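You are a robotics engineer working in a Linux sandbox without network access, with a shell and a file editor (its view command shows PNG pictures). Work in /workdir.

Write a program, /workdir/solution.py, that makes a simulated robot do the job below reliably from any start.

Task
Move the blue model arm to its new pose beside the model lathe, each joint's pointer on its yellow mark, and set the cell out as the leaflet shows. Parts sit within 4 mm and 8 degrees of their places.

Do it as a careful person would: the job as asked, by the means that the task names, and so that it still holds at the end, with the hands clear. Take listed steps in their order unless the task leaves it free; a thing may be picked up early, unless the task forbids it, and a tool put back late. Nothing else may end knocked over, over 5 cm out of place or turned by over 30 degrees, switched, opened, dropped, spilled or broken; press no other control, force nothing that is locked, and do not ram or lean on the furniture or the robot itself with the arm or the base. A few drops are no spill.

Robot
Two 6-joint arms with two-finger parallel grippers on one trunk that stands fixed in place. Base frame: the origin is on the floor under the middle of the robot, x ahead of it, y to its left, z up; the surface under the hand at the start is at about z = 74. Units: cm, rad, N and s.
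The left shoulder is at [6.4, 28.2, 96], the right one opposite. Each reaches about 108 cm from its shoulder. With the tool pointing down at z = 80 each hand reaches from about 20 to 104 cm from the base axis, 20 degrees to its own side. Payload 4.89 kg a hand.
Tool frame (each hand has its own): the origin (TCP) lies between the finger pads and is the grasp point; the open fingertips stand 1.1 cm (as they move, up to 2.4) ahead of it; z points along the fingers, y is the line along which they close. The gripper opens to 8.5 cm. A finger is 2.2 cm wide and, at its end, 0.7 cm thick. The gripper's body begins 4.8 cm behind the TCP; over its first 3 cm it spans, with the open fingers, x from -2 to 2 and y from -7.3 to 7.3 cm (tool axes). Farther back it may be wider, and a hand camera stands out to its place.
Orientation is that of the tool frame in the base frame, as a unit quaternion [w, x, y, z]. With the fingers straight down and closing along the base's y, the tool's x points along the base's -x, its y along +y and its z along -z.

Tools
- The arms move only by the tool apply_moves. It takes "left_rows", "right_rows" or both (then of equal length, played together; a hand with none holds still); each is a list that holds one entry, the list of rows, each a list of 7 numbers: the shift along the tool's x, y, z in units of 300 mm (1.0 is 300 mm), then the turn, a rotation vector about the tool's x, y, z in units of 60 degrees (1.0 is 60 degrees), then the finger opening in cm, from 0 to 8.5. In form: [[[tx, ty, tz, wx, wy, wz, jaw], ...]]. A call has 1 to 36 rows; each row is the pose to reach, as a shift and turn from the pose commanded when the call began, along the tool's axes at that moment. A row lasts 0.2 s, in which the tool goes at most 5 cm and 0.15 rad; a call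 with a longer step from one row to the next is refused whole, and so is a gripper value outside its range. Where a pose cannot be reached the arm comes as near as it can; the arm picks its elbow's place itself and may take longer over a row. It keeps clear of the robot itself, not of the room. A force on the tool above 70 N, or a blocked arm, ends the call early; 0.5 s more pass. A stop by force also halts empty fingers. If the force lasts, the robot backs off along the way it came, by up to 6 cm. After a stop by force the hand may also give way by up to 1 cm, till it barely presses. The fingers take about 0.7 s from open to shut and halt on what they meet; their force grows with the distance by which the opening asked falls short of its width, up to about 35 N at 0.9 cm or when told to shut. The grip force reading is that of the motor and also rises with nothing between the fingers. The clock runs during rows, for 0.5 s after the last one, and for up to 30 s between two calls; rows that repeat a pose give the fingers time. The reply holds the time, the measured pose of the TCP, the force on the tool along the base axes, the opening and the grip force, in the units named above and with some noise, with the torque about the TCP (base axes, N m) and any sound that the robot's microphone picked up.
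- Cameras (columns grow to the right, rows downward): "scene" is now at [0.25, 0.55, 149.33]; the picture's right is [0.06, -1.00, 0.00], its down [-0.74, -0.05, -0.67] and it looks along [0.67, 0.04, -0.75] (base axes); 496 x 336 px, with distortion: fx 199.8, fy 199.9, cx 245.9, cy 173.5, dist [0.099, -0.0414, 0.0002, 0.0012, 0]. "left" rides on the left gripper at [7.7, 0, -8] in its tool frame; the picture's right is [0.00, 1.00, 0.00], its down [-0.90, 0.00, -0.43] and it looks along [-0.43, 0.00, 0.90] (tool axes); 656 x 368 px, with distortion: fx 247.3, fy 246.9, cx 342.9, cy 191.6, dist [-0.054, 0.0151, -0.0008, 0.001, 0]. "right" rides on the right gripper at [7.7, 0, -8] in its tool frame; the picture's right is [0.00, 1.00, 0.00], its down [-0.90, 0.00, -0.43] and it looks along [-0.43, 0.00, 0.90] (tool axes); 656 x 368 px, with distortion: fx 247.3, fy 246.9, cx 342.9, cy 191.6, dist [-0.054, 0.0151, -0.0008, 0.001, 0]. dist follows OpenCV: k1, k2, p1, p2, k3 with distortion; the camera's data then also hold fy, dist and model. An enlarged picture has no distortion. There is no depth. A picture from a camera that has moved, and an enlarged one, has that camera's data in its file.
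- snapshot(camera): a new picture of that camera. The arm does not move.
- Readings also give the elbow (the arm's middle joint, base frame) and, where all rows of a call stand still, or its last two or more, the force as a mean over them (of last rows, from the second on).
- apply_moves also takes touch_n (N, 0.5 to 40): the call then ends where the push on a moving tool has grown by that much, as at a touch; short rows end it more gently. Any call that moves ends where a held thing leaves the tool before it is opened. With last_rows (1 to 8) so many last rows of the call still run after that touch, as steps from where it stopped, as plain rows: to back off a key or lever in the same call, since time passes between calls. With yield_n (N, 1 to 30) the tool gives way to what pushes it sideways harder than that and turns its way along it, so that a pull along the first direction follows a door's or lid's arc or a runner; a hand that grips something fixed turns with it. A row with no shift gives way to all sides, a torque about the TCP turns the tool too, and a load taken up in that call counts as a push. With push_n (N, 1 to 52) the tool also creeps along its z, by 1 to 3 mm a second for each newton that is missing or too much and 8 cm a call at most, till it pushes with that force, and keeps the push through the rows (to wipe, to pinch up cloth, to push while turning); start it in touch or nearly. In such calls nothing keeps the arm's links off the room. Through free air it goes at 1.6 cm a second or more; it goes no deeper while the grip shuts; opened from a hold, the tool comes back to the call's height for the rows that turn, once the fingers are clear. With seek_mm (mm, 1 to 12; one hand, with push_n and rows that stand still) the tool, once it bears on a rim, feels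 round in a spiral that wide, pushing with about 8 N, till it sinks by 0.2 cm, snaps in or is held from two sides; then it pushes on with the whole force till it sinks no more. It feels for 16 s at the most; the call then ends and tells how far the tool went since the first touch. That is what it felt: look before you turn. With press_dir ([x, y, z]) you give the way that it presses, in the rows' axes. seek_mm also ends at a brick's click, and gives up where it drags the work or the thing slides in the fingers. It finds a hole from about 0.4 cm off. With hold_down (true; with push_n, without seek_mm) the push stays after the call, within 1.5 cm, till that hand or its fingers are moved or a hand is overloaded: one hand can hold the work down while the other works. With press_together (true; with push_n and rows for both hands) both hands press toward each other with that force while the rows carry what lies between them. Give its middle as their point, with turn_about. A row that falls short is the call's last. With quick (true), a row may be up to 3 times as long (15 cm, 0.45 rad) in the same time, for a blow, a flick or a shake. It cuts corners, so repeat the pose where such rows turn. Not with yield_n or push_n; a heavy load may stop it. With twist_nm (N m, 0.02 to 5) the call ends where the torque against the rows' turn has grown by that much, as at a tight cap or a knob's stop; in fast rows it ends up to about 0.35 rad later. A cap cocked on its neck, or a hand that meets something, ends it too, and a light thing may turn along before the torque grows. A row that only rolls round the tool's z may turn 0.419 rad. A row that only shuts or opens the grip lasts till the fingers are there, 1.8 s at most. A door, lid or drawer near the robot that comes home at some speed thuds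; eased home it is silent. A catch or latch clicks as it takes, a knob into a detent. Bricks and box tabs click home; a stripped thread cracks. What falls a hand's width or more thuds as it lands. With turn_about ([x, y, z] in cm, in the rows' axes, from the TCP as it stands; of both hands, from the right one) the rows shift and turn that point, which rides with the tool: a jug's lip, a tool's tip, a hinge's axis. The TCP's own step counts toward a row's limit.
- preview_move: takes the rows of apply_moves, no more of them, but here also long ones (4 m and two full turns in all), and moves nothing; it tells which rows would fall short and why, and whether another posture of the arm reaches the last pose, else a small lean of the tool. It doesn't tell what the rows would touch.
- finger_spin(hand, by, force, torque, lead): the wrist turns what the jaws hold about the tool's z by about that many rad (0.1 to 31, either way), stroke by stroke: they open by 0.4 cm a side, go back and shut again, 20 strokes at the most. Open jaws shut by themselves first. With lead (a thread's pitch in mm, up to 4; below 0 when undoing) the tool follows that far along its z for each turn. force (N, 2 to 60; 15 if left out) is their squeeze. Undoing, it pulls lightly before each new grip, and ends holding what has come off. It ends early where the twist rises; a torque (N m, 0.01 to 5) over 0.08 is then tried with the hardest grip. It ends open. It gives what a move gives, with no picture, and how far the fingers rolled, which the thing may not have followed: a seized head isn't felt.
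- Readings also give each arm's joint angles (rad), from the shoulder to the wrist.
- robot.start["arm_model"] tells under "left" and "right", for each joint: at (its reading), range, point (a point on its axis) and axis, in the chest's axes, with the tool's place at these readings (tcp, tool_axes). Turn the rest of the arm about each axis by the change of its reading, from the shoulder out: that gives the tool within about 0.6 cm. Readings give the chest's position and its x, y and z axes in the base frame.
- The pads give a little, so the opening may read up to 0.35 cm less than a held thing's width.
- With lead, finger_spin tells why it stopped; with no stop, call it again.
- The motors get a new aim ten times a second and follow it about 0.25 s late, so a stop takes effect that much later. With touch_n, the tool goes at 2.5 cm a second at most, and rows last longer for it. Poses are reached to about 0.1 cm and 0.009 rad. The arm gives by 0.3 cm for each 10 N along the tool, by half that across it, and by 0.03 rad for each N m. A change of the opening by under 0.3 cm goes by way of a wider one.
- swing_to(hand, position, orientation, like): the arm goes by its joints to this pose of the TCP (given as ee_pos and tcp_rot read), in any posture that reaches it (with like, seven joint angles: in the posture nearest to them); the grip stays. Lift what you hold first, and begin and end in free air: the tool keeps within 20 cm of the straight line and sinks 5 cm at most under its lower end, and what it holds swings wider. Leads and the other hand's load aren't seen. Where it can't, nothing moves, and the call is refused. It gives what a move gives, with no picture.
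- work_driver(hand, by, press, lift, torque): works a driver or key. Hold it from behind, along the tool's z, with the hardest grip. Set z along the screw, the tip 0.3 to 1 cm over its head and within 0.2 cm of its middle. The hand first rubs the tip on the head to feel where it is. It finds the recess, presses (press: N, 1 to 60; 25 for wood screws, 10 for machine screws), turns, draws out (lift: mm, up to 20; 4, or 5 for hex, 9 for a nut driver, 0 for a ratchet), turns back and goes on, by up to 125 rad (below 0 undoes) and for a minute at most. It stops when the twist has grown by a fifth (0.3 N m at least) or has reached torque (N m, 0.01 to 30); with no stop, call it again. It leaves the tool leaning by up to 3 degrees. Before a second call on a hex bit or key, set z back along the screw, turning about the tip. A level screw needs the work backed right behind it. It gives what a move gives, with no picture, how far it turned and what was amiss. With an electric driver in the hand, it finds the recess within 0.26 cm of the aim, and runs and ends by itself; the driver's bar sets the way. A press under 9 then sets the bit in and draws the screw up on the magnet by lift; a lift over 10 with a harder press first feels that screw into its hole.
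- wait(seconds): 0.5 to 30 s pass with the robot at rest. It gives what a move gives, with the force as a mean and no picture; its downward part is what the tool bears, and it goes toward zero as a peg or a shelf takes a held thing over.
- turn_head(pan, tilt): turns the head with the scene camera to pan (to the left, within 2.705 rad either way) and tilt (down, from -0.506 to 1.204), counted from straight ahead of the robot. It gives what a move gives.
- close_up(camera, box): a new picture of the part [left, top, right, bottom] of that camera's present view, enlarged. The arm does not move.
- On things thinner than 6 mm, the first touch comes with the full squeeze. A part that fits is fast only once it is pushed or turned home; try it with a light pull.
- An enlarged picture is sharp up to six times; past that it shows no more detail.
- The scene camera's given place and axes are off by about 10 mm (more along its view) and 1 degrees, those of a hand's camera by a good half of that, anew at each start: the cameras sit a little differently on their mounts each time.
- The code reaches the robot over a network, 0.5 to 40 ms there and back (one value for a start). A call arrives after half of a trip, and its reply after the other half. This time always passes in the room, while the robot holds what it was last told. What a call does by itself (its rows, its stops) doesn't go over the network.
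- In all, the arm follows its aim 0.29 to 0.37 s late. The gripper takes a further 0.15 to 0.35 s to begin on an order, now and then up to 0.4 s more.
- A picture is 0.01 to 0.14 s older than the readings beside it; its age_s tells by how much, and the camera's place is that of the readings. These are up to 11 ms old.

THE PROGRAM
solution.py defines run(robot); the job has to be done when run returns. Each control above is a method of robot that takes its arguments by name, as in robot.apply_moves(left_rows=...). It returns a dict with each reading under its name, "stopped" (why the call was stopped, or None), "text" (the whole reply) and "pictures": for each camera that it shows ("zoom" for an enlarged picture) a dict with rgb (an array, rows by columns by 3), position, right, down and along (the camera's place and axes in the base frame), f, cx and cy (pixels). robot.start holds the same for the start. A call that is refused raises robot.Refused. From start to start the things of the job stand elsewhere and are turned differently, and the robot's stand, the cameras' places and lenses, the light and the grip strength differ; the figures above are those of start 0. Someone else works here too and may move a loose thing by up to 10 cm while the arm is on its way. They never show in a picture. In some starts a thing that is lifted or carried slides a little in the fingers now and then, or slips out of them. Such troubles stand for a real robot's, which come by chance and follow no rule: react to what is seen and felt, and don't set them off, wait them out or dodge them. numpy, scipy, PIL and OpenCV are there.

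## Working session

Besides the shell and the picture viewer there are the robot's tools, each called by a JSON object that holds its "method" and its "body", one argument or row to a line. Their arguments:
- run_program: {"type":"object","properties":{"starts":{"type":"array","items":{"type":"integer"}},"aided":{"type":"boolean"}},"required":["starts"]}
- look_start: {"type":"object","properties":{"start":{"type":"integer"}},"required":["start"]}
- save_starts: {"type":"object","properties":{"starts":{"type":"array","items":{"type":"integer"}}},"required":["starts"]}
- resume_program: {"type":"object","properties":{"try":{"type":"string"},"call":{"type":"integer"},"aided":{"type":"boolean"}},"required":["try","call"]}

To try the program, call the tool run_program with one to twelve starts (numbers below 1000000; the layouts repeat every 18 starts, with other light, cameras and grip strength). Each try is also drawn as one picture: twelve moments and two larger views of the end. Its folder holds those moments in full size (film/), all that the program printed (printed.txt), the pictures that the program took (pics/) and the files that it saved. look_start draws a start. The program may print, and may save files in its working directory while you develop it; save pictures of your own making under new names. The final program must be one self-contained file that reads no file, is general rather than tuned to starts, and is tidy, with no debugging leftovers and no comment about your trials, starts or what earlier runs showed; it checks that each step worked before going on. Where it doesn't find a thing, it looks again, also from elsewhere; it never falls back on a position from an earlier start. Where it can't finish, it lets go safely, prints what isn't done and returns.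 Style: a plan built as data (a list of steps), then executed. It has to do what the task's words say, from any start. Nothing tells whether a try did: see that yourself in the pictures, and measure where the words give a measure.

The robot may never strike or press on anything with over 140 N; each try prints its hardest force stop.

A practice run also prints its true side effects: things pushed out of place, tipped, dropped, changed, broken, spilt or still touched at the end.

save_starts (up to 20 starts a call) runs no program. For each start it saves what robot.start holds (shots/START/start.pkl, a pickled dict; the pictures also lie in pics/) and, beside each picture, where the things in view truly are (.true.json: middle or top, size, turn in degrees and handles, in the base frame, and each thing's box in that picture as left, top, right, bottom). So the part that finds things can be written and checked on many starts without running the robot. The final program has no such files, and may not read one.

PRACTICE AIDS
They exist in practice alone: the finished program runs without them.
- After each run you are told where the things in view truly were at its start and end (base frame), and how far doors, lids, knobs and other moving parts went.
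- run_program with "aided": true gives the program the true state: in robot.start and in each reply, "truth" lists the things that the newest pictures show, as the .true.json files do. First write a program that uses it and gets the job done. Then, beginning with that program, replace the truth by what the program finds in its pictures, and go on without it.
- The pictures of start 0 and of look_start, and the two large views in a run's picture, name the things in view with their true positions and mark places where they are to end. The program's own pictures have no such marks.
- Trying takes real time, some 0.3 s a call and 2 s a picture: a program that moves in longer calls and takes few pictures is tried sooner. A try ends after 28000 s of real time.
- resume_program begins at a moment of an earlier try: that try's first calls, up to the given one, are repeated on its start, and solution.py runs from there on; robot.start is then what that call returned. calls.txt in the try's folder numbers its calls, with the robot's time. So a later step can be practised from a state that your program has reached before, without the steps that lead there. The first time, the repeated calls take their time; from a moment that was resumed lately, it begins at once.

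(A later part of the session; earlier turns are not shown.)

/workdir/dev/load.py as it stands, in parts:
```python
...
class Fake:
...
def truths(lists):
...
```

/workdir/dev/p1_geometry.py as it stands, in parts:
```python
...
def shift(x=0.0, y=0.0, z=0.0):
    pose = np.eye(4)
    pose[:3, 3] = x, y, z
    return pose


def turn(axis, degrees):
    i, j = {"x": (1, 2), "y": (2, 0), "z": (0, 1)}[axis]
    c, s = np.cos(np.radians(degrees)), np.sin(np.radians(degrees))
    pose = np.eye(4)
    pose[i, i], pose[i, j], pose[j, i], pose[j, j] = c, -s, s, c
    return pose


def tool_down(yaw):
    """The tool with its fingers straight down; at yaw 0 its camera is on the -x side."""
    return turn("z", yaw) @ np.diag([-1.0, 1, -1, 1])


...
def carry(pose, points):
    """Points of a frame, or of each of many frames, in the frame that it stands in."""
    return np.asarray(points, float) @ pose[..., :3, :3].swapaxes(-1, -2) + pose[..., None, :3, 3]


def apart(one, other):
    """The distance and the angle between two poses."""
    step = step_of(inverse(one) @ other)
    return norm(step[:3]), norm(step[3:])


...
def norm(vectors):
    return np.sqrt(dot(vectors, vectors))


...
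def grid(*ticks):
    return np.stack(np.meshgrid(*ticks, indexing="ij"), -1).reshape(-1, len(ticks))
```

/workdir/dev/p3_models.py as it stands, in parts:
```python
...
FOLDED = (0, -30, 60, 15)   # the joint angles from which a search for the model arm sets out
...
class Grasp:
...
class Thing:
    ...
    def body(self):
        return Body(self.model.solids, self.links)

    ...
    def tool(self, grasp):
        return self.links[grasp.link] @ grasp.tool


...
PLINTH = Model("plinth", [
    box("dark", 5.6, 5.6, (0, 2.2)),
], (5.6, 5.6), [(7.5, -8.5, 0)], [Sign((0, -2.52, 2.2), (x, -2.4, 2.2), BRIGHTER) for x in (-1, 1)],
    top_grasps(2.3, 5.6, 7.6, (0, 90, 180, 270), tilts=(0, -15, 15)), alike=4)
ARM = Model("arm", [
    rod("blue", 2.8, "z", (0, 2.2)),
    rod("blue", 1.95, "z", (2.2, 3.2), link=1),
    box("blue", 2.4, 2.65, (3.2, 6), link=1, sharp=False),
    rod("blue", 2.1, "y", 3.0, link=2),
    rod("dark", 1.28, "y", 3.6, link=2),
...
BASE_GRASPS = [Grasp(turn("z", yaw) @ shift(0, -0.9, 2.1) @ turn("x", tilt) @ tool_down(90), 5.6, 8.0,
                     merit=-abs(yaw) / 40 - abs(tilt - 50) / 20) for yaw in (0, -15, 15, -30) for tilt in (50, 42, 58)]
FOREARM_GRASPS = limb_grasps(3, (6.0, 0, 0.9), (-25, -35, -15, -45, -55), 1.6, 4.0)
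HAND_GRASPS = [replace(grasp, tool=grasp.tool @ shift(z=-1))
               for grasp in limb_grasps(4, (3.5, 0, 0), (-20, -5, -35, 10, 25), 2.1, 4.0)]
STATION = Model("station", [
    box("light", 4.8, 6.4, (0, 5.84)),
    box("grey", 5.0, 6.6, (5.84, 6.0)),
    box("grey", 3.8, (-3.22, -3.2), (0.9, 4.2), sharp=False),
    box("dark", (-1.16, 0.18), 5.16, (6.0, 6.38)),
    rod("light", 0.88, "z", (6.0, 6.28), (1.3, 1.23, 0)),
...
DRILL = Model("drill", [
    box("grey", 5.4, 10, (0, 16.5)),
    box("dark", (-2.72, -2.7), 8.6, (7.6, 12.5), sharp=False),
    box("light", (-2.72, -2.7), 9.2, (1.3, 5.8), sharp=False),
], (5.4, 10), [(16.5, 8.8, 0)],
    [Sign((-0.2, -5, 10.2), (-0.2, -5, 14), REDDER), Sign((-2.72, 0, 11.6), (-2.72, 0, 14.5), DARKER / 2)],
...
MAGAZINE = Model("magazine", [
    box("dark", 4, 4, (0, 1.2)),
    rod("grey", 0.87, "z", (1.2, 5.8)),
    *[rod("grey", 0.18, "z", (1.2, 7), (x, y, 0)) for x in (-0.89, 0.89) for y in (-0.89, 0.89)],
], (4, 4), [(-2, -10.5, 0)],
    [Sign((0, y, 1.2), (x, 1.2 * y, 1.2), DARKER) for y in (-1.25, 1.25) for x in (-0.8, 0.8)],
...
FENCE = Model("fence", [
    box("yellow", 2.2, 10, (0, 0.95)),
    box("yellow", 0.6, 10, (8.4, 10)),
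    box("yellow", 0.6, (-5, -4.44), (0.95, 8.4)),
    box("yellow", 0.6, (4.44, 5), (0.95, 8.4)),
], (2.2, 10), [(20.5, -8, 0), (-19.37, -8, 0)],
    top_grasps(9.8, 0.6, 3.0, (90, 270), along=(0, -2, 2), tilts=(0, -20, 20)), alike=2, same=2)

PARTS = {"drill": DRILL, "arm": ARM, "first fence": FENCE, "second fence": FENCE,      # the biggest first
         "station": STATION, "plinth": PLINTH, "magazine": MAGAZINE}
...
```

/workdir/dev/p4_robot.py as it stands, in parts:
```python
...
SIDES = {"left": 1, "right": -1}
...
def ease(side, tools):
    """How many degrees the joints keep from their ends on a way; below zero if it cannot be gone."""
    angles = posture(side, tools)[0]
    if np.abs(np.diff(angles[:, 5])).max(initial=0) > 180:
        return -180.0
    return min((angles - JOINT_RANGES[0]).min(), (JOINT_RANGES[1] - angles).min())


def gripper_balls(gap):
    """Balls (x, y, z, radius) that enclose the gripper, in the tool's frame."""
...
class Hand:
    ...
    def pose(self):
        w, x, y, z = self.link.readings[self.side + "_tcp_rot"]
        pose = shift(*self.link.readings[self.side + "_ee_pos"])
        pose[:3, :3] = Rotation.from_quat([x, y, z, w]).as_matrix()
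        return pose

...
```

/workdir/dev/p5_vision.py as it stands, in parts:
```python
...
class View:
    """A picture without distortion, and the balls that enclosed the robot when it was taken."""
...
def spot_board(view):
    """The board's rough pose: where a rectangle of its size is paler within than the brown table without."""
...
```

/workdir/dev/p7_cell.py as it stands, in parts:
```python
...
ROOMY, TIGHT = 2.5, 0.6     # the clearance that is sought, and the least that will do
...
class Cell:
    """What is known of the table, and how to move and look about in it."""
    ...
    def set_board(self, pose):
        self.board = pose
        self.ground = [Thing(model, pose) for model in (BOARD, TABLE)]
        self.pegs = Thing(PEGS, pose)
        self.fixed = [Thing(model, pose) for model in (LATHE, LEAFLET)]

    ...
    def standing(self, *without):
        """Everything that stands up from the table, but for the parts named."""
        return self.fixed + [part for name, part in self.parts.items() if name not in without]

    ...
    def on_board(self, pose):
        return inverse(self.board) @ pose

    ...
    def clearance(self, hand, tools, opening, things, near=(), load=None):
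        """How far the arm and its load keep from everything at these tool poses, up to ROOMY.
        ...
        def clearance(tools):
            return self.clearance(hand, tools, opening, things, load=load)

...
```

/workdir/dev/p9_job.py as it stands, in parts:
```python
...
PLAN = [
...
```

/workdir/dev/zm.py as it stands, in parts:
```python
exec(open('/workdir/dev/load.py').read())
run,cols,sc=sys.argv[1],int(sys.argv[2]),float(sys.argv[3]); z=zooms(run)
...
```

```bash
    def travel(self, hand, goal):
        """Take the empty hand to a pose, high over the loose parts if it is far; tell whether there was a way."""
        far = norm((goal - hand.aim)[:2, 3]) > 8 or apart(hand.aim, goal)[1] > 45
        corners = self.route(hand, hand.aim, goal, hand.opening, self.standing(), lowest=OVER_ALL * far)
        if corners:
            hand.go(*corners, pace=FREE)
        return corners is not None

    def park(self, *hands):
        for hand in hands:
            rest = shift(34, SIDES[hand.side] * 47, 110) @ tool_down(0)
            if apart(hand.aim, rest)[0] > 2 and not self.travel(hand, rest):
                raise Trouble(f"the {hand.side} hand has no way back to rest")

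    # -- looking

    def shoot(self, camera, points):
        balls = [np.concatenate(both) for both in zip(*[hand.balls() for hand in self.hands])]
        return camera.shoot(points, balls)

    def look(self, hand, points, azimuth, elevation, distance, others=()):
        """A picture of the points, or None if there is no place near the one named from which they show.

        At azimuth 0 the camera looks from the board's front toward its back, at 90 toward its left.
        """
        camera = self.cameras[hand]
        target = (points.min(0) + points.max(0)) / 2
        for steeper, farther in ((0, 0), (0, 6), (10, 0), (10, 6), (20, 6)):
            tool = camera.viewpoint(target, heading(self.board) + 90 + azimuth, min(elevation + steeper, 85),
                                    distance + farther)
            eye = (tool @ camera.seat)[:3, 3]
            if (in_sight(eye, points, self.other(hand).balls(), others).mean() > 0.7
                    and self.clearance(hand, tool[None], hand.opening, self.standing()) > 0.9 * ROOMY
                    and self.travel(hand, tool)):
                return self.shoot(camera, points)
        return None

    def look_round(self, hand, points, azimuths, elevation, distance, others, count=2):
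        """Pictures of the points from up to count sides that differ well."""
        views = {}
        for azimuth in azimuths:
            if len(views) < count and all(abs(wrap(azimuth - taken)) >= 45 for taken in views):
                view = self.look(hand, points, azimuth, elevation, distance, others)
                views.update({azimuth: view} if view else {})
        return list(views.values())
E
cat > dev/p8_watch.py <<'E'

# ---------------------------------------------------------------- keeping track of the parts

ANY_WAY = [1, 1, 0.5, 5, 5, 5, 0, 5, 5, 8]      # how far a rough pose may be off, as fit takes it
UPRIGHT = [1, 1, 0, 0, 0, 5, 0, 3, 3, 5]
ALL_SIDES = (0, 60, -60, 30, -30, 90, -90, 130, -130, 180)


def tour(cell):
    """Pictures of the whole table from all three cameras; each tour takes them from other sides."""
    skew = (0, 25, -25)[cell.surveys % 3]
    cell.surveys += 1
    views = []
    for hand in cell.hands:
        outward = SIDES[hand.side]
        cell.park(cell.other(hand))
        middle, side = cell.patch([-22, 22], [-15, 9]), cell.patch([-21 * outward, -55 * outward], [-18, 24], 5)
        sights = [(middle, 0, 52, 42), (middle, -90, 68, 40), (middle, -140, 78, 38), (side, -90, 70, 48),
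                  (side, 0, 75, 50), (side, 90, 70, 48), (middle, 90, 68, 40)]
        views += [cell.look(hand, points, outward * azimuth + skew, elevation, distance)
                  for points, azimuth, elevation, distance in sights]
    cell.park(*cell.hands)
    views += [cell.shoot(cell.scene, cell.patch(xs, [-19, 22], 8)) for xs in ([-60, -15], [-24, 24], [15, 60])]
    return [view for view in views if view]


def survey(cell):
    """Find the board, learn from it how the cameras sit and see colours, and find the parts."""
    view = cell.shoot(cell.scene, grid([40, 100], [-45, 45], [BOARD_HEIGHT]))
    cell.set_board(spot_board(view))
    cell.set_board(fit(cell.ground[0], [view], cell.fixed, [5, 5, 0, 0, 0, 5], [3, 1.5, 0.8])[0].pose)
    cell.parts = {"unseen": Thing(Model("unseen", [box("grey", 130, (-22, 50), (0, TALLEST - 1))]), cell.board)}
    views = tour(cell)
    cell.parts = {}
    cameras = [cell.scene, *cell.cameras.values()]
    for reaches, ink in (([4, 2.5, 1.5, 0.8, 0.5], False), ([0.5, 0.3, 0.2, 0.15], True)):
        board, counts = fit(cell.ground[0], views, cell.fixed, [5, 5, 0, 0, 0, 3], reaches, cameras, ink)
        cell.set_board(board.pose)
    blank = carry(cell.board, grid(spread(-21, 21, 1), spread(-14, 2, 1), [0]))
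    for camera in cameras:
        own = [view for view in views if view.camera is camera]
        if support(counts[[view in own for view in views]]) < 0.35:
            raise Trouble(f"the {camera.name} camera does not show the board's printed outlines where they belong")
        camera.white = np.median(np.vstack([sample(view.tone, view.pixels(blank)[None])[0][view.shows(blank, cell.fixed)]
                                            for view in own]), 0)
    cell.calibrated = True
    search_table(cell, views)


def levelled(cell, thing):
    """The thing standing upright on the surface under its middle."""
    x, y, z = cell.on_board(thing.pose)[:3, 3]
    level = min([-1.2, 0, *[place[2] for place in thing.model.places]], key=lambda level: abs(level - z))
    return replace(thing, pose=shift(*thing.pose[:2, 3], BOARD_HEIGHT + level) @ turn("z", heading(thing.pose)))


def borne_out(thing, counts, sights):
    odds, area = likeness(thing, sights, thing.links[None])[:, 0]
    return support(counts) > 0.4 and odds > 0.6 * area > 0


def measure(cell, name, rough, views):
    """Fit a part to the views and note it; tell whether they bear it out, and whether they show its front."""
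    others = cell.standing(name)
    sights = [Sight(view, cell.ground, others) for view in views]
    for scale in (0, 1, 3):
        thing = polish(rough, sights, scale * 0.8 * np.array(ANY_WAY)) if scale else rough
        thing, counts = fit(thing, views, others, ANY_WAY, [0.8, 0.5, 0.3, 0.2])
        level = levelled(cell, thing)
        if (np.array(apart(level.pose, thing.pose)) < (0.3, 2.5)).all():
            thing, counts = fit(level, views, others, UPRIGHT, [0.3, 0.2])
        if borne_out(thing, counts, sights):
            cell.parts[name], plain = face(thing, views, others)
            return True, plain
    return False, False


def detect(cell, name, views, tiles):
    """Look for a part on some tiles of spots, and note it if it is there."""
    sights = [Sight(view, cell.ground, cell.standing(name)) for view in views]
    sought = cell.parts.get(name, Thing(PARTS[name], cell.board))
    rough = max((sweep(sought, sights, spots) for spots in tiles), key=lambda result: result[0])[1]
    if rough:
        found, plain = measure(cell, name, polish(rough, sights, 0.8 * np.array(ANY_WAY)), views)
        if found:
            cell.missing.discard(name)
            (cell.doubtful.discard if plain else cell.doubtful.add)(name)


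def search_table(cell, views):
    tiles = [cell.spots(x + spread(0, 26, 1.5), y + spread(0, 26, 1.5)) for x, y in grid(range(-65, 65, 26), [-22, 4])]
    for name in PARTS:
        if name in cell.missing:
            detect(cell, name, views, tiles)


def find_missing(cell):
    """Look for each missing part round where it was last seen, and then all over the table."""
    for name in PARTS:
        if name in cell.missing and name in cell.parts:
            x, y, _ = cell.on_board(cell.parts[name].pose)[:3, 3]
            hand = cell.nearer(cell.parts[name].pose[:3, 3])
            cell.park(cell.other(hand))
            region = cell.patch([x - 15, x + 15], [y - 15, y + 15], 8)
            views = cell.look_round(hand, region, ALL_SIDES, 65, 44, [], 3)
            detect(cell, name, views, [cell.spots(x + spread(-15, 15, 1.2), y + spread(-15, 15, 1.2))])
    if cell.missing:
        search_table(cell, tour(cell))
    if cell.missing:
        raise Trouble("no picture shows the " + " or the ".join(sorted(cell.missing)))


def lose(cell, name, seen):
    """Note that a part is not where it was thought to be, and break off."""
    cell.missing.add(name)
    cell.seated.pop(name, None)
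    raise Trouble(seen)


def review(cell):
    """With the hands out of the way, see that each loose part still stands where it did."""
    cell.park(*cell.hands)
    view = cell.shoot(cell.scene, np.vstack([part.skin(5) for part in cell.parts.values()]))
    for name, part in cell.parts.items():
        odds, area = likeness(part, [Sight(view, cell.ground, cell.standing(name))], part.links[None])[:, 0]
        if name not in cell.seated and area > 10 and odds < 0.3 * area:
            lose(cell, name, f"the {name} is no longer where it stood")


def local_board(cell, views, others):
    """The board's pose as these views of one hand show it; the hand's small errors are in it."""
    return fit(cell.ground[0], views, others, [0.2, 0.2, 0, 0, 0, 0.4], [0.35, 0.2, 0.15], ink=True)[0].pose


def examine(cell, hand, name, views=()):
    """Measure a part from close by and from two sides, and note whether it sits on its pegs."""
    part, others = cell.parts[name], cell.standing(name)
    sides = ALL_SIDES
    if part.model is ARM:
        across = heading(cell.on_board(part.links[1]))
        sides = sorted(wrap(across + np.array([0, 25, -25, 45, -45, 180, 155, 205, 135, 225])),
                       key=lambda side: abs(side) / 4 + 90 - abs(90 - abs(wrap(side - across))))
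    views = [*views, *cell.look_round(hand, part.skin(2), sides, 40, 16 + 1.2 * part.body.radius, others, 2 - len(views))]
    found, plain = measure(cell, name, part, views) if views else (False, False)
    if not found:
        lose(cell, name, f"a close look does not show the {name} where it should be")
    if plain:
        cell.doubtful.discard(name)
    part = cell.parts[name]
    stands = inverse(local_board(cell, views, cell.standing())) @ part.pose
    cell.seated.pop(name, None)
    for place, way in itertools.product(part.model.places, same_ways(part.model)):
        distance, angle = apart(shift(*place) @ way, stands)
        if distance < 0.3 and angle < (8 if part.model is ARM else 4) and lean(stands) < 2:
            cell.seated[name] = place
    if part.model is ARM and name in cell.seated:
        cell.parts[name] = part.varied(np.array([0, 0, 0, 0, 0, -1, 1, 0, 0, 0]) * heading(stands))


def same_ways(model):
    return [turn("z", 360 * k / model.same) for k in range(model.same)]


def track(cell, hand, name, thing, slack):
    """A part as the hand's camera shows it from where the hand is, or None if it is not near the pose given."""
    view = cell.shoot(cell.cameras[hand], thing.skin(2))
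    if not view:
        return None
    others = cell.standing(name)
    sights = [Sight(view, cell.ground, others)]
    for scale in (0, 1):
        rough = polish(thing, sights, slack) if scale else thing
        seen, counts = fit(rough, [view], others, slack, [0.5, 0.3, 0.2, 0.12])
        if borne_out(seen, counts, sights):
            return seen
    return None
E
cat > dev/p9_job.py <<'E'

# ---------------------------------------------------------------- gripping and carrying

HOVER = PEG_HEIGHT + 1.1    # how high over the board a part is carried


@dataclass(eq=False)
class Carry:
    name: str
    hand: Hand
    grasp: Grasp
    goal: np.ndarray
    cost: float


def back_off(thing, grasp, tool=None):
    """The pose, clear of the thing, from which the open hand slides along its fingers to a grasp."""
    tool = thing.tool(grasp) if tool is None else tool
    balls = gripper_balls(grasp.opening)
    for distance in range(3, 20):
        pose = tool @ shift(z=-distance)
        if thing.body.clearance(carry(pose, balls[:, :3]), balls[:, 3], ROOMY) > 0.85 * ROOMY:
            break
    return pose


def access(cell, hand, thing, grasp, others):
    """How much room the open hand has as it slides to a grasp."""
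    tool = thing.tool(grasp)
    if ease(hand.side, tool[None]) < 4:
        return -np.inf
    tools = stations(straight(hand.side, back_off(thing, grasp), tool))
    return cell.clearance(hand, tools, grasp.opening, others, near=[thing])


def room_for(thing, others):
    skin = thing.skin(1.0)
    return min(other.body.clearance(skin, np.zeros(len(skin)), 10) for other in others)


def lifted(thing, tool):
    """The tool pose at which a thing is held at carrying height over where it stands."""
    return shift(z=max(thing.pose[2, 3], BOARD_HEIGHT) + HOVER - thing.body.low[2]) @ tool


def best_carry(cell, name, thing, goals, others):
    """The roomiest and lowest way in which one hand takes a thing to one of the goals, or None."""
    ends = [replace(thing, pose=goal) for goal in goals]
    ends = [end for end in ends if room_for(replace(end, pose=shift(z=0.7) @ end.pose), others) > TIGHT]
    options = []
    for hand, grasp in itertools.product(cell.hands, thing.model.grasps if ends else ()):
        first = access(cell, hand, thing, grasp, others)
        for end in ends if first > TIGHT else ():
            room = min(first, access(cell, hand, end, grasp, others))
            if room > TIGHT:
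                spare = min(20, *[ease(hand.side, one.tool(grasp)[None]) for one in (thing, end)])
                turning = extent(straight(hand.side, thing.tool(grasp), end.tool(grasp)))[1]
                options.append((turning / 400 - room - grasp.merit - spare / 20, hand, grasp, end))
    best = None
    for cost, hand, grasp, end in sorted(options, key=lambda option: option[0])[:8]:
        if best and best.cost <= cost:
            break
        start, goal = lifted(thing, thing.tool(grasp)), lifted(end, end.tool(grasp))
        corners = cell.route(hand, start, goal, grasp.width, others, carry(inverse(thing.tool(grasp)), thing.skin(1.5)))
        if corners:
            cost += (max(corner[2, 3] for corner in corners) - max(start[2, 3], goal[2, 3])) / 2
            if not best or cost < best.cost:
                best = Carry(name, hand, grasp, end.pose, cost)
    return best


def resting_places(cell, thing, others, toward):
    """Poses in which a thing can stand free of everything, those that make the shortest way to a point first."""
    spots = np.vstack([cell.spots([PARKED[0], -1], [PARKED[1], -2]),
                       cell.spots([-45, -37, -29, 29, 37, 45], range(-14, 20, 8))])
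    detours = norm(spots - thing.pose[:3, 3]) + norm(spots - toward)
    for spot in spots[np.argsort(detours)]:
        for yaw in sorted(range(0, 360 // thing.model.same, 90), key=lambda yaw: abs(wrap(yaw))):
            there = replace(thing, pose=shift(*spot) @ turn("z", heading(cell.board) + yaw))
            if room_for(there, others) > 3 and room_for(there, [cell.pegs]) > 1.5:
                yield there


def next_carry(cell, name, place):
    """The next carry toward a part's place: straight there, a part that is in the way, or to the other hand."""
    thing, others = cell.parts[name], cell.standing(name)
    goals = [cell.board @ shift(*place) @ way for way in same_ways(thing.model)]
    direct = best_carry(cell, name, thing, goals, others)
    if direct:
        return direct
    for blocker in cell.parts.keys() - cell.seated.keys() - {name}:
        rest = cell.standing(name, blocker)
        if best_carry(cell, name, thing, goals, rest):
            moved = cell.parts[blocker]
            for there in itertools.islice(resting_places(cell, moved, rest + [thing], moved.pose[:3, 3]), 30):
                aside = best_carry(cell, blocker, moved, [there.pose], rest + [thing])
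                if aside and best_carry(cell, name, thing, goals, rest + [there]):
                    return aside
    for there in itertools.islice(resting_places(cell, thing, others, goals[0][:3, 3]), 40):
        first = best_carry(cell, name, thing, [there.pose], others)
        if first and best_carry(cell, name, there, goals, others):
            return first
    return None


def grip(cell, hand, name, grasp, slack):
    """Close the hand on a part, looking on the way and before closing that it is still there."""
    def glance(limit):
        before = cell.parts[name]
        seen = track(cell, hand, name, before, slack)
        if not seen:
            lose(cell, name, f"the hand's camera does not show the {name} where it was")
        cell.parts[name] = seen
        distance, angle = apart(before.tool(grasp), seen.tool(grasp))
        if distance > limit or angle > 10 * limit:
            cell.doubtful.add(name)
            raise Trouble(f"the {name} stands {distance:.1f} cm and {angle:.0f} degrees from where it was seen")

    hand.set_fingers(grasp.opening)
    if not cell.travel(hand, back_off(cell.parts[name], grasp)):
        raise Trouble(f"the {hand.side} hand has no way to the {name}")
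    glance(1.0)
    hand.way_out = back_off(cell.parts[name], grasp)
    hand.go(hand.way_out)
    hand.go(cell.parts[name].tool(grasp), touch_n=12)
    glance(0.5)
    hand.set_fingers(0.0)
    hand.grasp, hand.holds = grasp, name
    if abs(hand.gap - grasp.width) > 0.45:
        lose(cell, name, f"the fingers closed to {hand.gap:.1f} cm on the {name}, which is {grasp.width} cm wide")


def release(cell, hand):
    """Open the fingers and draw them back, clear of what they held."""
    part, grasp = cell.parts[hand.holds], hand.grasp
    hand.way_out = back_off(part, grasp, hand.aim)
    hand.holds = hand.load = None
    hand.set_fingers(grasp.opening)
    hand.go(hand.way_out)
    hand.way_out = None


def follow_load(cell, hand):
    """See how the part lies in the fingers now; it can only have slid along their pads."""
    name = hand.holds
    across = np.abs(hand.load[1, :3])
    held = replace(cell.parts[name], pose=hand.pose @ hand.load)
    cell.parts[name] = held
    seen = abs(hand.gap - hand.grasp.width) < 0.45 and track(
        cell, hand, name, held, [*(0.05 + 0.5 * (1 - across)), *(0.4 + 6 * across)])
    if not seen:
        lose(cell, name, f"the {name} is no longer in the fingers as it was; they are {hand.gap:.1f} cm apart")
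    cell.parts[name], hand.load = seen, inverse(hand.pose) @ seen.pose


def set_down(cell, hand, goal):
    """Lower the part to its goal, and feel for the pegs if it comes to rest short of it."""
    tool = goal @ inverse(hand.load)
    hand.go(shift(z=hand.aim[2, 3] - tool[2, 3]) @ tool)
    hand.glide(straight(hand.side, hand.aim, shift(z=-0.3) @ tool), GENTLE, touch_n=8)
    if hand.pose[2, 3] - tool[2, 3] > 0.3:
        down = (hand.aim[:3, :3].T @ [0, 0, -1]).tolist()
        hand.send([hand.aim] * 5, push_n=10, seek_mm=4, press_dir=down)
    cell.parts[hand.holds] = replace(cell.parts[hand.holds], pose=hand.pose @ hand.load)


def perform(cell, job):
    name, hand = job.name, job.hand
    cell.park(cell.other(hand))
    level = lean(cell.parts[name].pose) < 1
    grip(cell, hand, name, job.grasp, [0.5, 0.5, 0, 0, 0, 3] if level else [0.5, 0.5, 0.2, 2, 2, 3])
    cell.parts[name] = track(cell, hand, name, cell.parts[name], [0.3, 0.3, 0, 0, 0, 3]) or cell.parts[name]
    hand.load, hand.way_out = inverse(hand.pose) @ cell.parts[name].pose, None
    hand.go(lifted(cell.parts[name], hand.aim))
    follow_load(cell, hand)
    others = cell.standing(name)
    end = replace(cell.parts[name], pose=job.goal)
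    corners = cell.route(hand, hand.aim, lifted(end, job.goal @ inverse(hand.load)), hand.gap, others,
                         carry(inverse(hand.pose), cell.parts[name].skin(1.5)))
    if not corners:
        raise Trouble(f"there is no clear way for the {name} as it lies in the fingers")
    hand.go(*corners, pace=CARRYING)
    follow_load(cell, hand)
    x, y, _ = cell.on_board(job.goal)[:3, 3]
    view = cell.shoot(cell.cameras[hand], cell.patch([x - 9, x + 9], [y - 9, y + 9]))
    set_down(cell, hand, local_board(cell, [view], cell.standing()) @ cell.on_board(job.goal))
    release(cell, hand)
    examine(cell, hand, name, [cell.shoot(cell.cameras[hand], cell.patch([x - 7, x + 7], [y - 7, y + 7], 3))])


def set_out(cell, model, place):
    """Make one carry toward getting a part of this kind onto its pegs."""
    review(cell)
    names = [name for name in PARTS if PARTS[name] is model and name not in cell.seated]
    for name in sorted(names, key=lambda name: apart(cell.parts[name].pose, cell.board @ shift(*place))[0]):
        if name in cell.doubtful:
            examine(cell, cell.nearer(cell.parts[name].pose[:3, 3]), name)
            cell.park(*cell.hands)
        job = next_carry(cell, name, place)
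        if job:
            return perform(cell, job)
    raise Trouble(f"neither hand has a clear way to take the {model.name} to its place")


def let_go(cell):
    """Put down what is held, and bring both hands clear."""
    for hand in sorted(cell.hands, key=lambda hand: hand.grasp in BASE_GRASPS):
        if hand.load is not None:
            name = hand.holds
            if hand.gap > 0.3:
                hand.glide(straight(hand.side, hand.aim, shift(z=BOARD_HEIGHT - 1.7 - (hand.aim @ hand.load)[2, 3])
                                    @ hand.aim), GENTLE, touch_n=6)
            cell.parts[name] = replace(cell.parts[name], pose=hand.pose @ hand.load)
            cell.missing.add(name)
        if hand.holds:
            release(cell, hand)
        elif hand.way_out is not None:
            hand.go(hand.way_out)
            hand.way_out = None


# ---------------------------------------------------------------- the model arm's joints

ON_MARK = 4.0       # how many degrees a pointer may stand off its mark


def read_marks(cell):
    """Read where the yellow mark stands on each of the arm's dials."""
    hand = cell.hands[1]
    cell.park(cell.other(hand))
    arm, others = cell.parts["arm"], cell.standing("arm")
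    for azimuth, elevation in ((0, 25), (-90, 55), (180, 60), (90, 55), (-130, 60), (130, 60), (25, 35), (-25, 35)):
        view = len(cell.marks) < len(JOINTS) and cell.look(hand, arm.skin(2), azimuth, elevation, 28)
        if view:
            seen = fit(arm, [view], others, [0.2, 0.2, 0.1, 0, 0, 0, 1, 2, 2, 4], [0.4, 0.25, 0.15])[0]
            for joint in set(range(len(JOINTS))) - cell.marks.keys():
                dial = cell.shoot(cell.cameras[hand], dial_ring(seen, joint, range(0, 360, 30)))
                mark = read_dial(seen, joint, dial, others) if dial else None
                cell.marks.update({} if mark is None else {joint: mark})
    if len(cell.marks) < len(JOINTS):
        raise Trouble("not every dial shows its yellow mark")


def steady_base(cell):
    """Hold the arm's base with one hand, so that it stays on its pegs; the other hand is returned."""
    for hand in cell.hands:
        if hand.holds:
            return cell.other(hand)
    hand = cell.hands[0]
    cell.park(cell.other(hand))
    rooms = [access(cell, hand, cell.parts["arm"], grasp, cell.standing("arm", "plinth")) for grasp in BASE_GRASPS]
    room, grasp = max(zip(rooms, BASE_GRASPS), key=lambda option: option[0] + option[1].merit * (option[0] > TIGHT))
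    if room < TIGHT:
        raise Trouble("the hand has no room to hold the arm's base")
    grip(cell, hand, "arm", grasp, [0.2, 0.2, 0.1])
    return cell.other(hand)


def between(path, pitch):
    """Joint angles all along a path, at most pitch apart."""
    return np.vstack([np.linspace(one, other, 2 + int(np.abs(other - one).max() / pitch))
                      for one, other in zip(path, path[1:])])


def joint_path(cell, goal):
    """Joint angles that take the arm to a goal clear of everything, with its shoulder raised if need be."""
    arm, others = cell.parts["arm"], cell.standing("arm", "plinth")
    paths = [[arm.angles, goal]]
    for lift, short in itertools.product((30, 45), (10, 7, 0)):
        early = goal - [short * np.sign(goal[0] - arm.angles[0]), 0, 0, 0]
        paths.append([arm.angles, np.r_[arm.angles[0], goal[1] - lift, goal[2:]], early - [0, lift, 0, 0], early, goal])
    wanted = min(0.9, room_for(arm, others) - 0.1)
    for path in paths:
        if all(room_for(replace(arm, angles=angles), others) > wanted for angles in between(path, 5)):
            return path
    return None


def best_lead(cell, hand, grasps, path):
    """The roomiest of the grasps by which a hand can lead the arm along a path, or None."""
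    others = cell.standing("arm")
    arms = [replace(cell.parts["arm"], angles=angles) for angles in between(path, 8)]
    options = []
    for grasp in grasps:
        tools = np.array([arm.tool(grasp) for arm in arms])
        room = min(access(cell, hand, arms[0], grasp, others), access(cell, hand, arms[-1], grasp, others),
                   cell.clearance(hand, tools, grasp.width, others))
        if room > TIGHT:
            options.append((room + grasp.merit, grasp))
    return max(options, key=lambda option: option[0])[1] if options else None


def turn_joints(cell, joints):
    """Make one stroke toward getting these joints onto their marks, and measure what it did."""
    hand = steady_base(cell)
    angles, marks = cell.parts["arm"].angles, np.array([cell.marks[joint] for joint in range(len(JOINTS))])
    wrist = joints == [3]
    led = np.isin(range(len(JOINTS)), joints)
    path = joint_path(cell, np.where(led, marks, angles)) or joint_path(cell, np.r_[marks[:3], angles[3]])
    if not path:
        raise Trouble("the arm cannot get to its marks without touching something")
    grasp = best_lead(cell, hand, HAND_GRASPS if wrist else FOREARM_GRASPS, path)
    while not grasp and len(path) == 2 and np.abs(path[1] - path[0]).max() > 20:
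        path[1] = (path[0] + path[1]) / 2
        grasp = best_lead(cell, hand, HAND_GRASPS if wrist else FOREARM_GRASPS, path)
    if not grasp:
        raise Trouble("the hand has no room to move the arm")
    grip(cell, hand, "arm", grasp, [0.15, 0.15, 0.1, 0, 0, 0, 1, 1, 1, 3])
    lead(cell, hand, path[1:], np.array([0, 0, 0, 1]) if wrist else np.array([1, 1, 1, 0]))
    release(cell, hand)
    examine(cell, hand, "arm")


def lead(cell, hand, path, free):
    """Move the gripped link so that the free joints go through the angles of a path."""
    arm, link = cell.parts["arm"], hand.grasp.link
    on_link = inverse(arm.links[link]) @ hand.aim
    for corner in path:
        start, step = cell.parts["arm"].angles, free * (corner - cell.parts["arm"].angles)

        def way(parts):
            return np.array([arm.pose @ arm_links(start + part * step)[link] @ on_link for part in parts])

        reached = hand.glide(way, GENTLE, touch_n=40)
        parts = np.linspace(0, 1, 50)
        part = 1 if reached else parts[np.argmin([sum(apart(pose, hand.pose)) for pose in way(parts)])]
        cell.parts["arm"] = replace(arm, angles=start + part * step)
        if not reached:
            cell.doubtful.add("arm")
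            raise Trouble(f"the arm's joints would not go on; the hand felt {norm(hand.force):.0f} N")


def on_marks(cell, joints):
    return all(abs(cell.parts["arm"].angles[joint] - cell.marks[joint]) < ON_MARK for joint in joints)


def free_base(cell):
    let_go(cell)
    cell.park(cell.hands[0])
    examine(cell, cell.hands[1], "arm")


def check_all(cell):
    """Look at every part once more, and leave the hands at rest."""
    for name in PARTS:
        hand = cell.nearer(cell.parts[name].pose[:3, 3])
        cell.park(cell.other(hand))
        examine(cell, hand, name)
    cell.park(*cell.hands)
    cell.checked = True


# ---------------------------------------------------------------- the plan

@dataclass(eq=False)
class Step:
    aim: str
    done: callable      # tells from what has been seen whether the aim is reached
    act: callable       # one go at it
    goes: int = 6


def seating(aim, model, index=0):
    place = model.places[index]
    return Step(aim, lambda cell: place in cell.seated.values(), lambda cell: set_out(cell, model, place), 8)


def turning(aim, *joints):
    return Step(aim, lambda cell: on_marks(cell, joints), lambda cell: turn_joints(cell, list(joints)), 8)


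PLAN = [
    Step("find the board", lambda cell: cell.calibrated, survey, 3),
    Step("find the parts", lambda cell: not cell.missing, find_missing, 12),
    seating("set the plinth on its pegs", PLINTH),
    seating("set the arm on the plinth", ARM),
    Step("read the yellow marks", lambda cell: len(cell.marks) == len(JOINTS), read_marks, 3),
    turning("turn the shoulder and the elbow to their marks", 1, 2),
    turning("turn the wrist to its mark", 3),
    turning("swing the arm to the lathe", 0),
    Step("let go of the arm", lambda cell: not any(hand.holds for hand in cell.hands), free_base),
    seating("set the station on its pegs", STATION),
    seating("set the drill on its pegs", DRILL),
    seating("set the magazine on its pegs", MAGAZINE),
    seating("set the right fence on its pegs", FENCE, 0),
    seating("set the left fence on its pegs", FENCE, 1),
    Step("look the cell over", lambda cell: cell.checked, check_all, 3),
]


def run(robot):
    cell = Cell(robot)
    goes = dict.fromkeys(PLAN, 0)
    while step := next((step for step in PLAN if not step.done(cell)), None):
        if goes[step] == step.goes:
            print("Not done:", "; ".join(later.aim for later in PLAN[PLAN.index(step):]))
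            break
        goes[step] += 1
        try:
            step.act(cell)
        except Trouble as trouble:
            print(f"{step.aim}: {trouble}")
            let_go(cell)
    else:
        print("The cell is set out.")
    let_go(cell)
    cell.park(*cell.hands)
E
python3 - <<'E'
p='/workdir/dev/p7_cell.py'; s=open(p).read()
s=s.replace('''        self.checked = False
''','''        self.doubtful = set()       # the parts that need a close look before they are gripped
        self.calibrated = self.checked = False
''')
open(p,'w').write(s)
p='/workdir/dev/p4_robot.py'; s=open(p).read()
s=s.replace('''        self.opening = min(self.gap, 8.5)
''','''        self.opening = min(self.gap, 8.5)
        self.holds = self.grasp = None      # the name of the part that it grips, and how
        self.load = None                    # the pose in the tool's frame of the part that it carries
        self.way_out = None                 # where it draws back to from a part that it is closing in on
''')
open(p,'w').write(s)
E
./build.sh; cat shots/0/pics/000_scene.true.json | python3 -c "import json,sys; [print(t) for t in json.load(sys.stdin)]" | cut -c1-330 | head -8; ls shots shots/0
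```

```text
1693 solution.py
time_s
things
shots:
0
1
10
11
12
13
14
15
16
17
2
3
4
5
6
7
8
9

shots/0:
pics
start.pkl
```

```bash
cd /workdir
cat >> dev/load.py <<'E'
def layout(k):
    st=pickle.load(open(f'/workdir/shots/{k}/start.pkl','rb')); cell=Cell(Fake(st))
    L=[json.load(open(f))['things'] for f in glob.glob(f'/workdir/shots/{k}/pics/*.true.json')]; T=truths(L)
    p=st['pictures']['scene']; v=View(cell.scene,p,None); b=spot_board(v)
    cell.set_board(shift(59+5*round((b[0,3]-59)/5),5*round(b[1,3]/5),75.2)@turn('z',-90))
    for t in T:
        n=[n for n in PARTS if PARTS[n] is t.model and n not in cell.parts][0]; cell.parts[n]=replace(t,angles=np.array(FOLDED,float))
    for h in cell.hands: put(cell,h,shift(34,SIDES[h.side]*47,110)@tool_down(0))
    return cell
def put(cell,h,pose):
    q=Rotation.from_matrix(pose[:3,:3]).as_quat(); cell.link.readings[h.side+'_tcp_rot']=[q[3],*q[:3]]; cell.link.readings[h.side+'_ee_pos']=pose[:3,3].tolist(); h.aim=pose
E
cat > /tmp/b1.py <<'E'
exec(open('/workdir/dev/load.py').read())
for k in map(int,sys.argv[1:]):
    cell=layout(k); out=[]; t0=time.time(); miss=set(PARTS)-set(cell.parts)
    for model,i in [(PLINTH,0),(ARM,0),(None,0),(STATION,0),(DRILL,0),(MAGAZINE,0),(FENCE,0),(FENCE,1)]:
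        if model is None:
            if 'arm' not in cell.seated: continue
            L,R=cell.hands; cell.marks=dict(enumerate([135,30,15,-45])); rest=L.aim
            rooms=[access(cell,L,cell.parts['arm'],g,cell.standing('arm','plinth')) for g in BASE_GRASPS]
            room,g=max(zip(rooms,BASE_GRASPS),key=lambda o:o[0]+o[1].merit*(o[0]>TIGHT)); put(cell,L,cell.parts['arm'].tool(g)); s=f'hold{BASE_GRASPS.index(g)}:{room:.1f}'
            for goal,G in (([0,30,15,15],FOREARM_GRASPS),([0,30,15,-45],HAND_GRASPS),([0,30,15,-45],HAND_GRASPS),([135,30,15,-45],FOREARM_GRASPS)):
                if np.allclose(goal,cell.parts['arm'].angles): continue
                path=joint_path(cell,np.array(goal,float))
                if not path: s+=' NOPATH'; continue
                g=best_lead(cell,R,G,path)
                if not g and len(path)==2: path[1]=(path[0]+path[1])/2; g=best_lead(cell,R,G,path)
                s+=f' {G.index(g) if g else "NONE"}/{len(path)}'; cell.parts['arm']=replace(cell.parts['arm'],angles=path[-1])
            put(cell,L,rest); out.append(s); continue
        place=model.places[i]
        for n in range(4):
            job=None
            for name in sorted([n for n in cell.parts if PARTS[n] is model and n not in cell.seated],key=lambda n:apart(cell.parts[n].pose,cell.board@shift(*place))[0]):
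                job=next_carry(cell,name,place)
                if job: break
            if not job: out.append(model.name[:3]+' FAIL'); break
            cell.parts[job.name]=replace(cell.parts[job.name],pose=job.goal); b=cell.on_board(job.goal)[:3,3]; done=norm(b-place)<.1 and job.name==name
            out.append(f'{job.name[:3]}{job.hand.side[0].upper()}{PARTS[job.name].grasps.index(job.grasp)}:{job.cost:.1f}'+('' if done else f'>({b[0]:.0f},{b[1]:.0f})'))
            if done: cell.seated[name]=place; break
    print(k,cell.board[:2,3].astype(int),*miss,' '.join(out),f'{time.time()-t0:.0f}s',flush=True)
E
cat > /tmp/par.sh <<'E'
#!/bin/bash
# par.sh script argsA -- argsB
s=$1; export OMP_NUM_THREADS=1 OPENBLAS_NUM_THREADS=1
python3 $s $2 > /tmp/o1 2>&1 & python3 $s $3 > /tmp/o2 2>&1; wait; cat /tmp/o1 /tmp/o2
E
chmod +x /tmp/par.sh; timeout 570 /tmp/par.sh /tmp/b1.py "0 1 2" "3 4 5"
```

```text
0 [64  5] pliL6:-3.0 armL0:-3.5 hold0:2.5 NONE/2 2/2 1/5 staR0:-3.4 driR0:-1.9 magL4:-2.2 fen FAIL fen FAIL 2s
1 [64 -5] pliR0:-3.0 armR0:-3.4 hold0:2.5 NONE/2 2/2 1/5 staR2:-1.1 driR0:-1.6 magL7:-2.5 fen FAIL fen FAIL 2s
2 [ 74 -10] pliR6:-3.1 armR0:-3.1 hold0:2.5 NONE/2 2/2 1/5 staR0:-3.2 driR0:-2.2 magL3:-2.2 fen FAIL fen FAIL 3s
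3 [64 10] pliR3:-3.2 armL1:-3.3 hold0:2.5 NONE/2 2/2 1/5 staR0:-3.4 driR0:-2.3 magL10:-2.7 fen FAIL fen FAIL 2s
4 [64  0] pliL3:-3.1 armL0:-3.2 hold0:2.5 NONE/2 2/2 1/5 staR0:-3.2 driR0:-2.4 magL1:-2.6 fen FAIL fen FAIL 2s
5 [ 74 -10] pliR0:-3.3 armR3:-1.0 hold0:2.5 NONE/2 2/2 1/5 staR1:-0.9 driR0:-2.3 magL7:-2.6 fen FAIL fen FAIL 2s
```

```bash
cd /workdir; cat > /tmp/b2.py <<'E'
exec(open('/workdir/dev/load.py').read()); np.set_printoptions(precision=1)
cell=layout(0); L,R=cell.hands; n='first fence'; t=cell.parts[n]
print([round(access(cell,L,t,g,cell.standing(n)),1) for g in FENCE.grasps])
g=FENCE.grasps[0]; b=gripper_balls(3.0); print([round(t.body.clearance(carry(t.tool(g),b[i:i+1,:3]),b[i:i+1,3],9),2) for i in range(len(b))])
cell.parts={'plinth':Thing(PLINTH,cell.board@shift(7.5,-8.5)),'arm':Thing(ARM,cell.board@shift(7.5,-8.5,2.2),np.array(FOLDED,float))}
put(cell,L,cell.parts['arm'].tool(BASE_GRASPS[0]))
for ang,G in (([0,-30,60,15],FOREARM_GRASPS),([0,0,37,15],FOREARM_GRASPS),([0,30,15,15],FOREARM_GRASPS),([0,30,15,15],HAND_GRASPS),([0,30,15,-15],HAND_GRASPS),([0,30,15,-45],HAND_GRASPS),([0,30,15,-45],FOREARM_GRASPS),([135,30,15,-45],FOREARM_GRASPS)):
    a=replace(cell.parts['arm'],angles=np.array(ang,float)); print(ang,np.array([access(cell,R,a,g,cell.standing('arm')) for g in G]))
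E
python3 /tmp/b2.py
```

```text
[]Traceback (most recent call last):
  File "/tmp/b2.py", line 4, in <module>
    g=FENCE.grasps[0]; b=gripper_balls(3.0); print([round(t.body.clearance(carry(t.tool(g),b[i:i+1,:3]),b[i:i+1,3],9),2) for i in range(len(b))])
      ~~~~~~~~~~~~^^^
IndexError: list index out of range
```

```bash
cd /workdir; sed -i 's/^    top_grasps(9.8, 0.6, 3.0/    grasps=top_grasps(9.8, 0.6, 3.0/' dev/p3_models.py; python3 /tmp/b2.py
```

```text
[2.5, 2.5, 2.5, 2.5, 2.5, 2.5, 2.5, 2.5, 2.5, -inf, -inf, -inf, -inf, -inf, -inf, -inf, -inf, -inf]
[np.float64(1.21), np.float64(1.15), np.float64(1.15), np.float64(1.21), np.float64(1.15), np.float64(1.15), np.float64(1.57), np.float64(4.23), np.float64(6.68), np.float64(4.77), np.float64(1.21), np.float64(1.15), np.float64(1.15), np.float64(1.21), np.float64(1.15), np.float64(1.15), np.float64(1.57), np.float64(4.23), np.float64(6.68), np.float64(4.77), np.float64(6.9), 9, 9, 9, np.float64(7.3), np.float64(8.04), 9]
[0, -30, 60, 15] [-1.2 -1.2 -1.3 -1.3 -1.2 -1.2 -1.3 -1.3 -0.4 -1.4]
[0, 0, 37, 15] [ 1.2  1.2  1.5  1.5  1.   1.   1.7  1.7 -0.4  1.4]
[0, 30, 15, 15] [ 2.5  2.5  2.5  2.5  2.5  2.5  2.5  2.5 -0.4  2.5]
[0, 30, 15, 15] [ 2.5  2.5  2.5  2.5  2.5  2.5 -inf -inf -inf -inf]
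[0, 30, 15, -15] [ 2.5  2.5  2.5  2.5  1.4 -7.3  2.5  2.5  2.5  2.5]
[0, 30, 15, -45] [ -3.8  -9.3   2.5  -1.9 -12.   -7.6   2.5   2.5   2.5   2.5]
[0, 30, 15, -45] [ 2.5  2.5  2.5  2.5  2.5  2.5  2.5  2.5 -0.4  2.5]
[135, 30, 15, -45] [ 2.5  2.5  2.5  2.5 -inf -inf  2.5  2.5 -0.4  2.5]
```

```bash
cd /workdir; cat > /tmp/b2.py <<'E'
exec(open('/workdir/dev/load.py').read()); np.set_printoptions(precision=1)
for k in (2,3):
  cell=layout(k); L,R=cell.hands; rest=L.aim
  cell.parts={'plinth':Thing(PLINTH,cell.board@shift(7.5,-8.5)),'arm':Thing(ARM,cell.board@shift(7.5,-8.5,2.2),np.array(FOLDED,float))}; A=cell.parts['arm']
  for yaw,tilt in grid([0,-15,-30,-45],[50,55,60]):
    g=Grasp(turn("z", yaw) @ shift(0, -0.9, 2.1) @ turn("x", tilt) @ tool_down(90), 5.6, 8.0); cell.link.readings['left_finger_gap']=5.6
    room=access(cell,L,A,g,cell.standing('arm','plinth')); put(cell,L,A.tool(g)); o=[]
    for ang,G in (([0,-30,60,15],FOREARM_GRASPS[:2]),([0,0,37,15],FOREARM_GRASPS[:2]),([0,30,15,15],HAND_GRASPS[:4]),([70,0,15,-45],FOREARM_GRASPS[:2]),([135,30,15,-45],FOREARM_GRASPS[:2])):
        a=replace(A,angles=np.array(ang,float)); o.append(np.array([access(cell,R,a,g,cell.standing('arm')) for g in G]))
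    print(k,yaw,tilt,round(room,1),round(ease('left',L.aim[None])),*o)
E
python3 /tmp/b2.py
```

```text
2 0 50 2.5 37 [-1.2 -1.2] [1.2 1.2] [2.5 2.5 2.5 2.5] [2.5 2.5] [2.5 2.5]
2 0 55 2.5 34 [-0.3 -0.3] [1.8 1.8] [2.5 2.5 2.5 2.5] [2.5 2.5] [2.5 2.5]
2 0 60 2.0 31 [0.6 0.6] [2.4 2.4] [2.5 2.5 2.5 2.5] [2.5 2.5] [2.5 2.5]
2 -15 50 2.5 50 [-0.9 -0.9] [2.4 2.4] [2.5 2.5 2.5 2.5] [2.5 2.5] [2.5 2.5]
2 -15 55 2.5 48 [-0.1 -0.1] [2.5 2.5] [2.5 2.5 2.5 2.5] [2.5 2.5] [2.5 2.5]
2 -15 60 2.0 46 [0.7 0.7] [2.5 2.5] [2.5 2.5 2.5 2.5] [2.5 2.5] [2.5 2.5]
2 -30 50 2.5 56 [-0.6 -0.6] [2.5 2.5] [2.5 2.5 2.5 2.5] [2.5 2.5] [2.5 2.5]
2 -30 55 2.5 54 [0.2 0.2] [2.5 2.5] [2.5 2.5 2.5 2.5] [2.5 2.5] [2.5 2.5]
2 -30 60 2.0 51 [1. 1.] [2.5 2.5] [2.5 2.5 2.5 2.5] [2.5 2.5] [2.5 2.5]
2 -45 50 1.4 56 [-0. -0.] [2.5 2.5] [2.5 2.5 2.5 2.5] [2.5 2.5] [2.5 2.5]
2 -45 55 2.5 54 [0.7 0.7] [2.5 2.5] [2.5 2.5 2.5 2.5] [2.5 2.5] [2.5 2.5]
2 -45 60 2.0 52 [1.4 1.4] [2.5 2.5] [2.5 2.5 2.5 2.5] [2.5 2.5] [2.5 2.5]
3 0 50 2.5 43 [-1.2 -1.2] [1.2 1.2] [2.5 2.5 2.5 2.5] [2.5 2.5] [2.5 2.5]
3 0 55 2.5 40 [-0.3 -0.3] [1.8 1.8] [2.5 2.5 2.5 2.5] [2.5 2.5] [2.5 2.5]
3 0 60 2.0 37 [0.6 0.6] [2.4 2.4] [2.5 2.5 2.5 2.5] [2.5 2.5] [2.5 2.5]
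3 -15 50 2.5 40 [-0.9 -0.9] [2.4 2.4] [2.5 2.5 2.5 2.5] [2.5 2.5] [2.5 2.5]
3 -15 55 2.5 40 [-0.1 -0.1] [2.5 2.5] [2.5 2.5 2.5 2.5] [2.5 2.5] [2.5 2.5]
3 -15 60 2.0 39 [0.7 0.7] [2.5 2.5] [2.5 2.5 2.5 2.5] [2.5 2.5] [2.5 2.5]
3 -30 50 2.5 37 [-0.6 -0.6] [2.5 2.5] [2.5 2.5 2.5 2.5] [2.5 2.5] [2.5 2.5]
3 -30 55 2.5 37 [0.2 0.2] [2.5 2.5] [2.5 2.5 2.5 2.5] [2.5 2.5] [2.5 2.5]
3 -30 60 2.0 35 [1. 1.] [2.5 2.5] [2.5 2.5 2.5 2.5] [2.5 2.5] [2.5 2.5]
3 -45 50 1.4 36 [-0. -0.] [2.5 2.5] [2.5 2.5 2.5 2.5] [2.5 2.5] [2.5 2.5]
3 -45 55 2.5 36 [0.7 0.7] [2.5 2.5] [2.5 2.5 2.5 2.5] [2.5 2.5] [2.5 2.5]
3 -45 60 2.0 37 [1.4 1.4] [2.5 2.5] [2.5 2.5 2.5 2.5] [2.5 2.5] [2.5 2.5]
```

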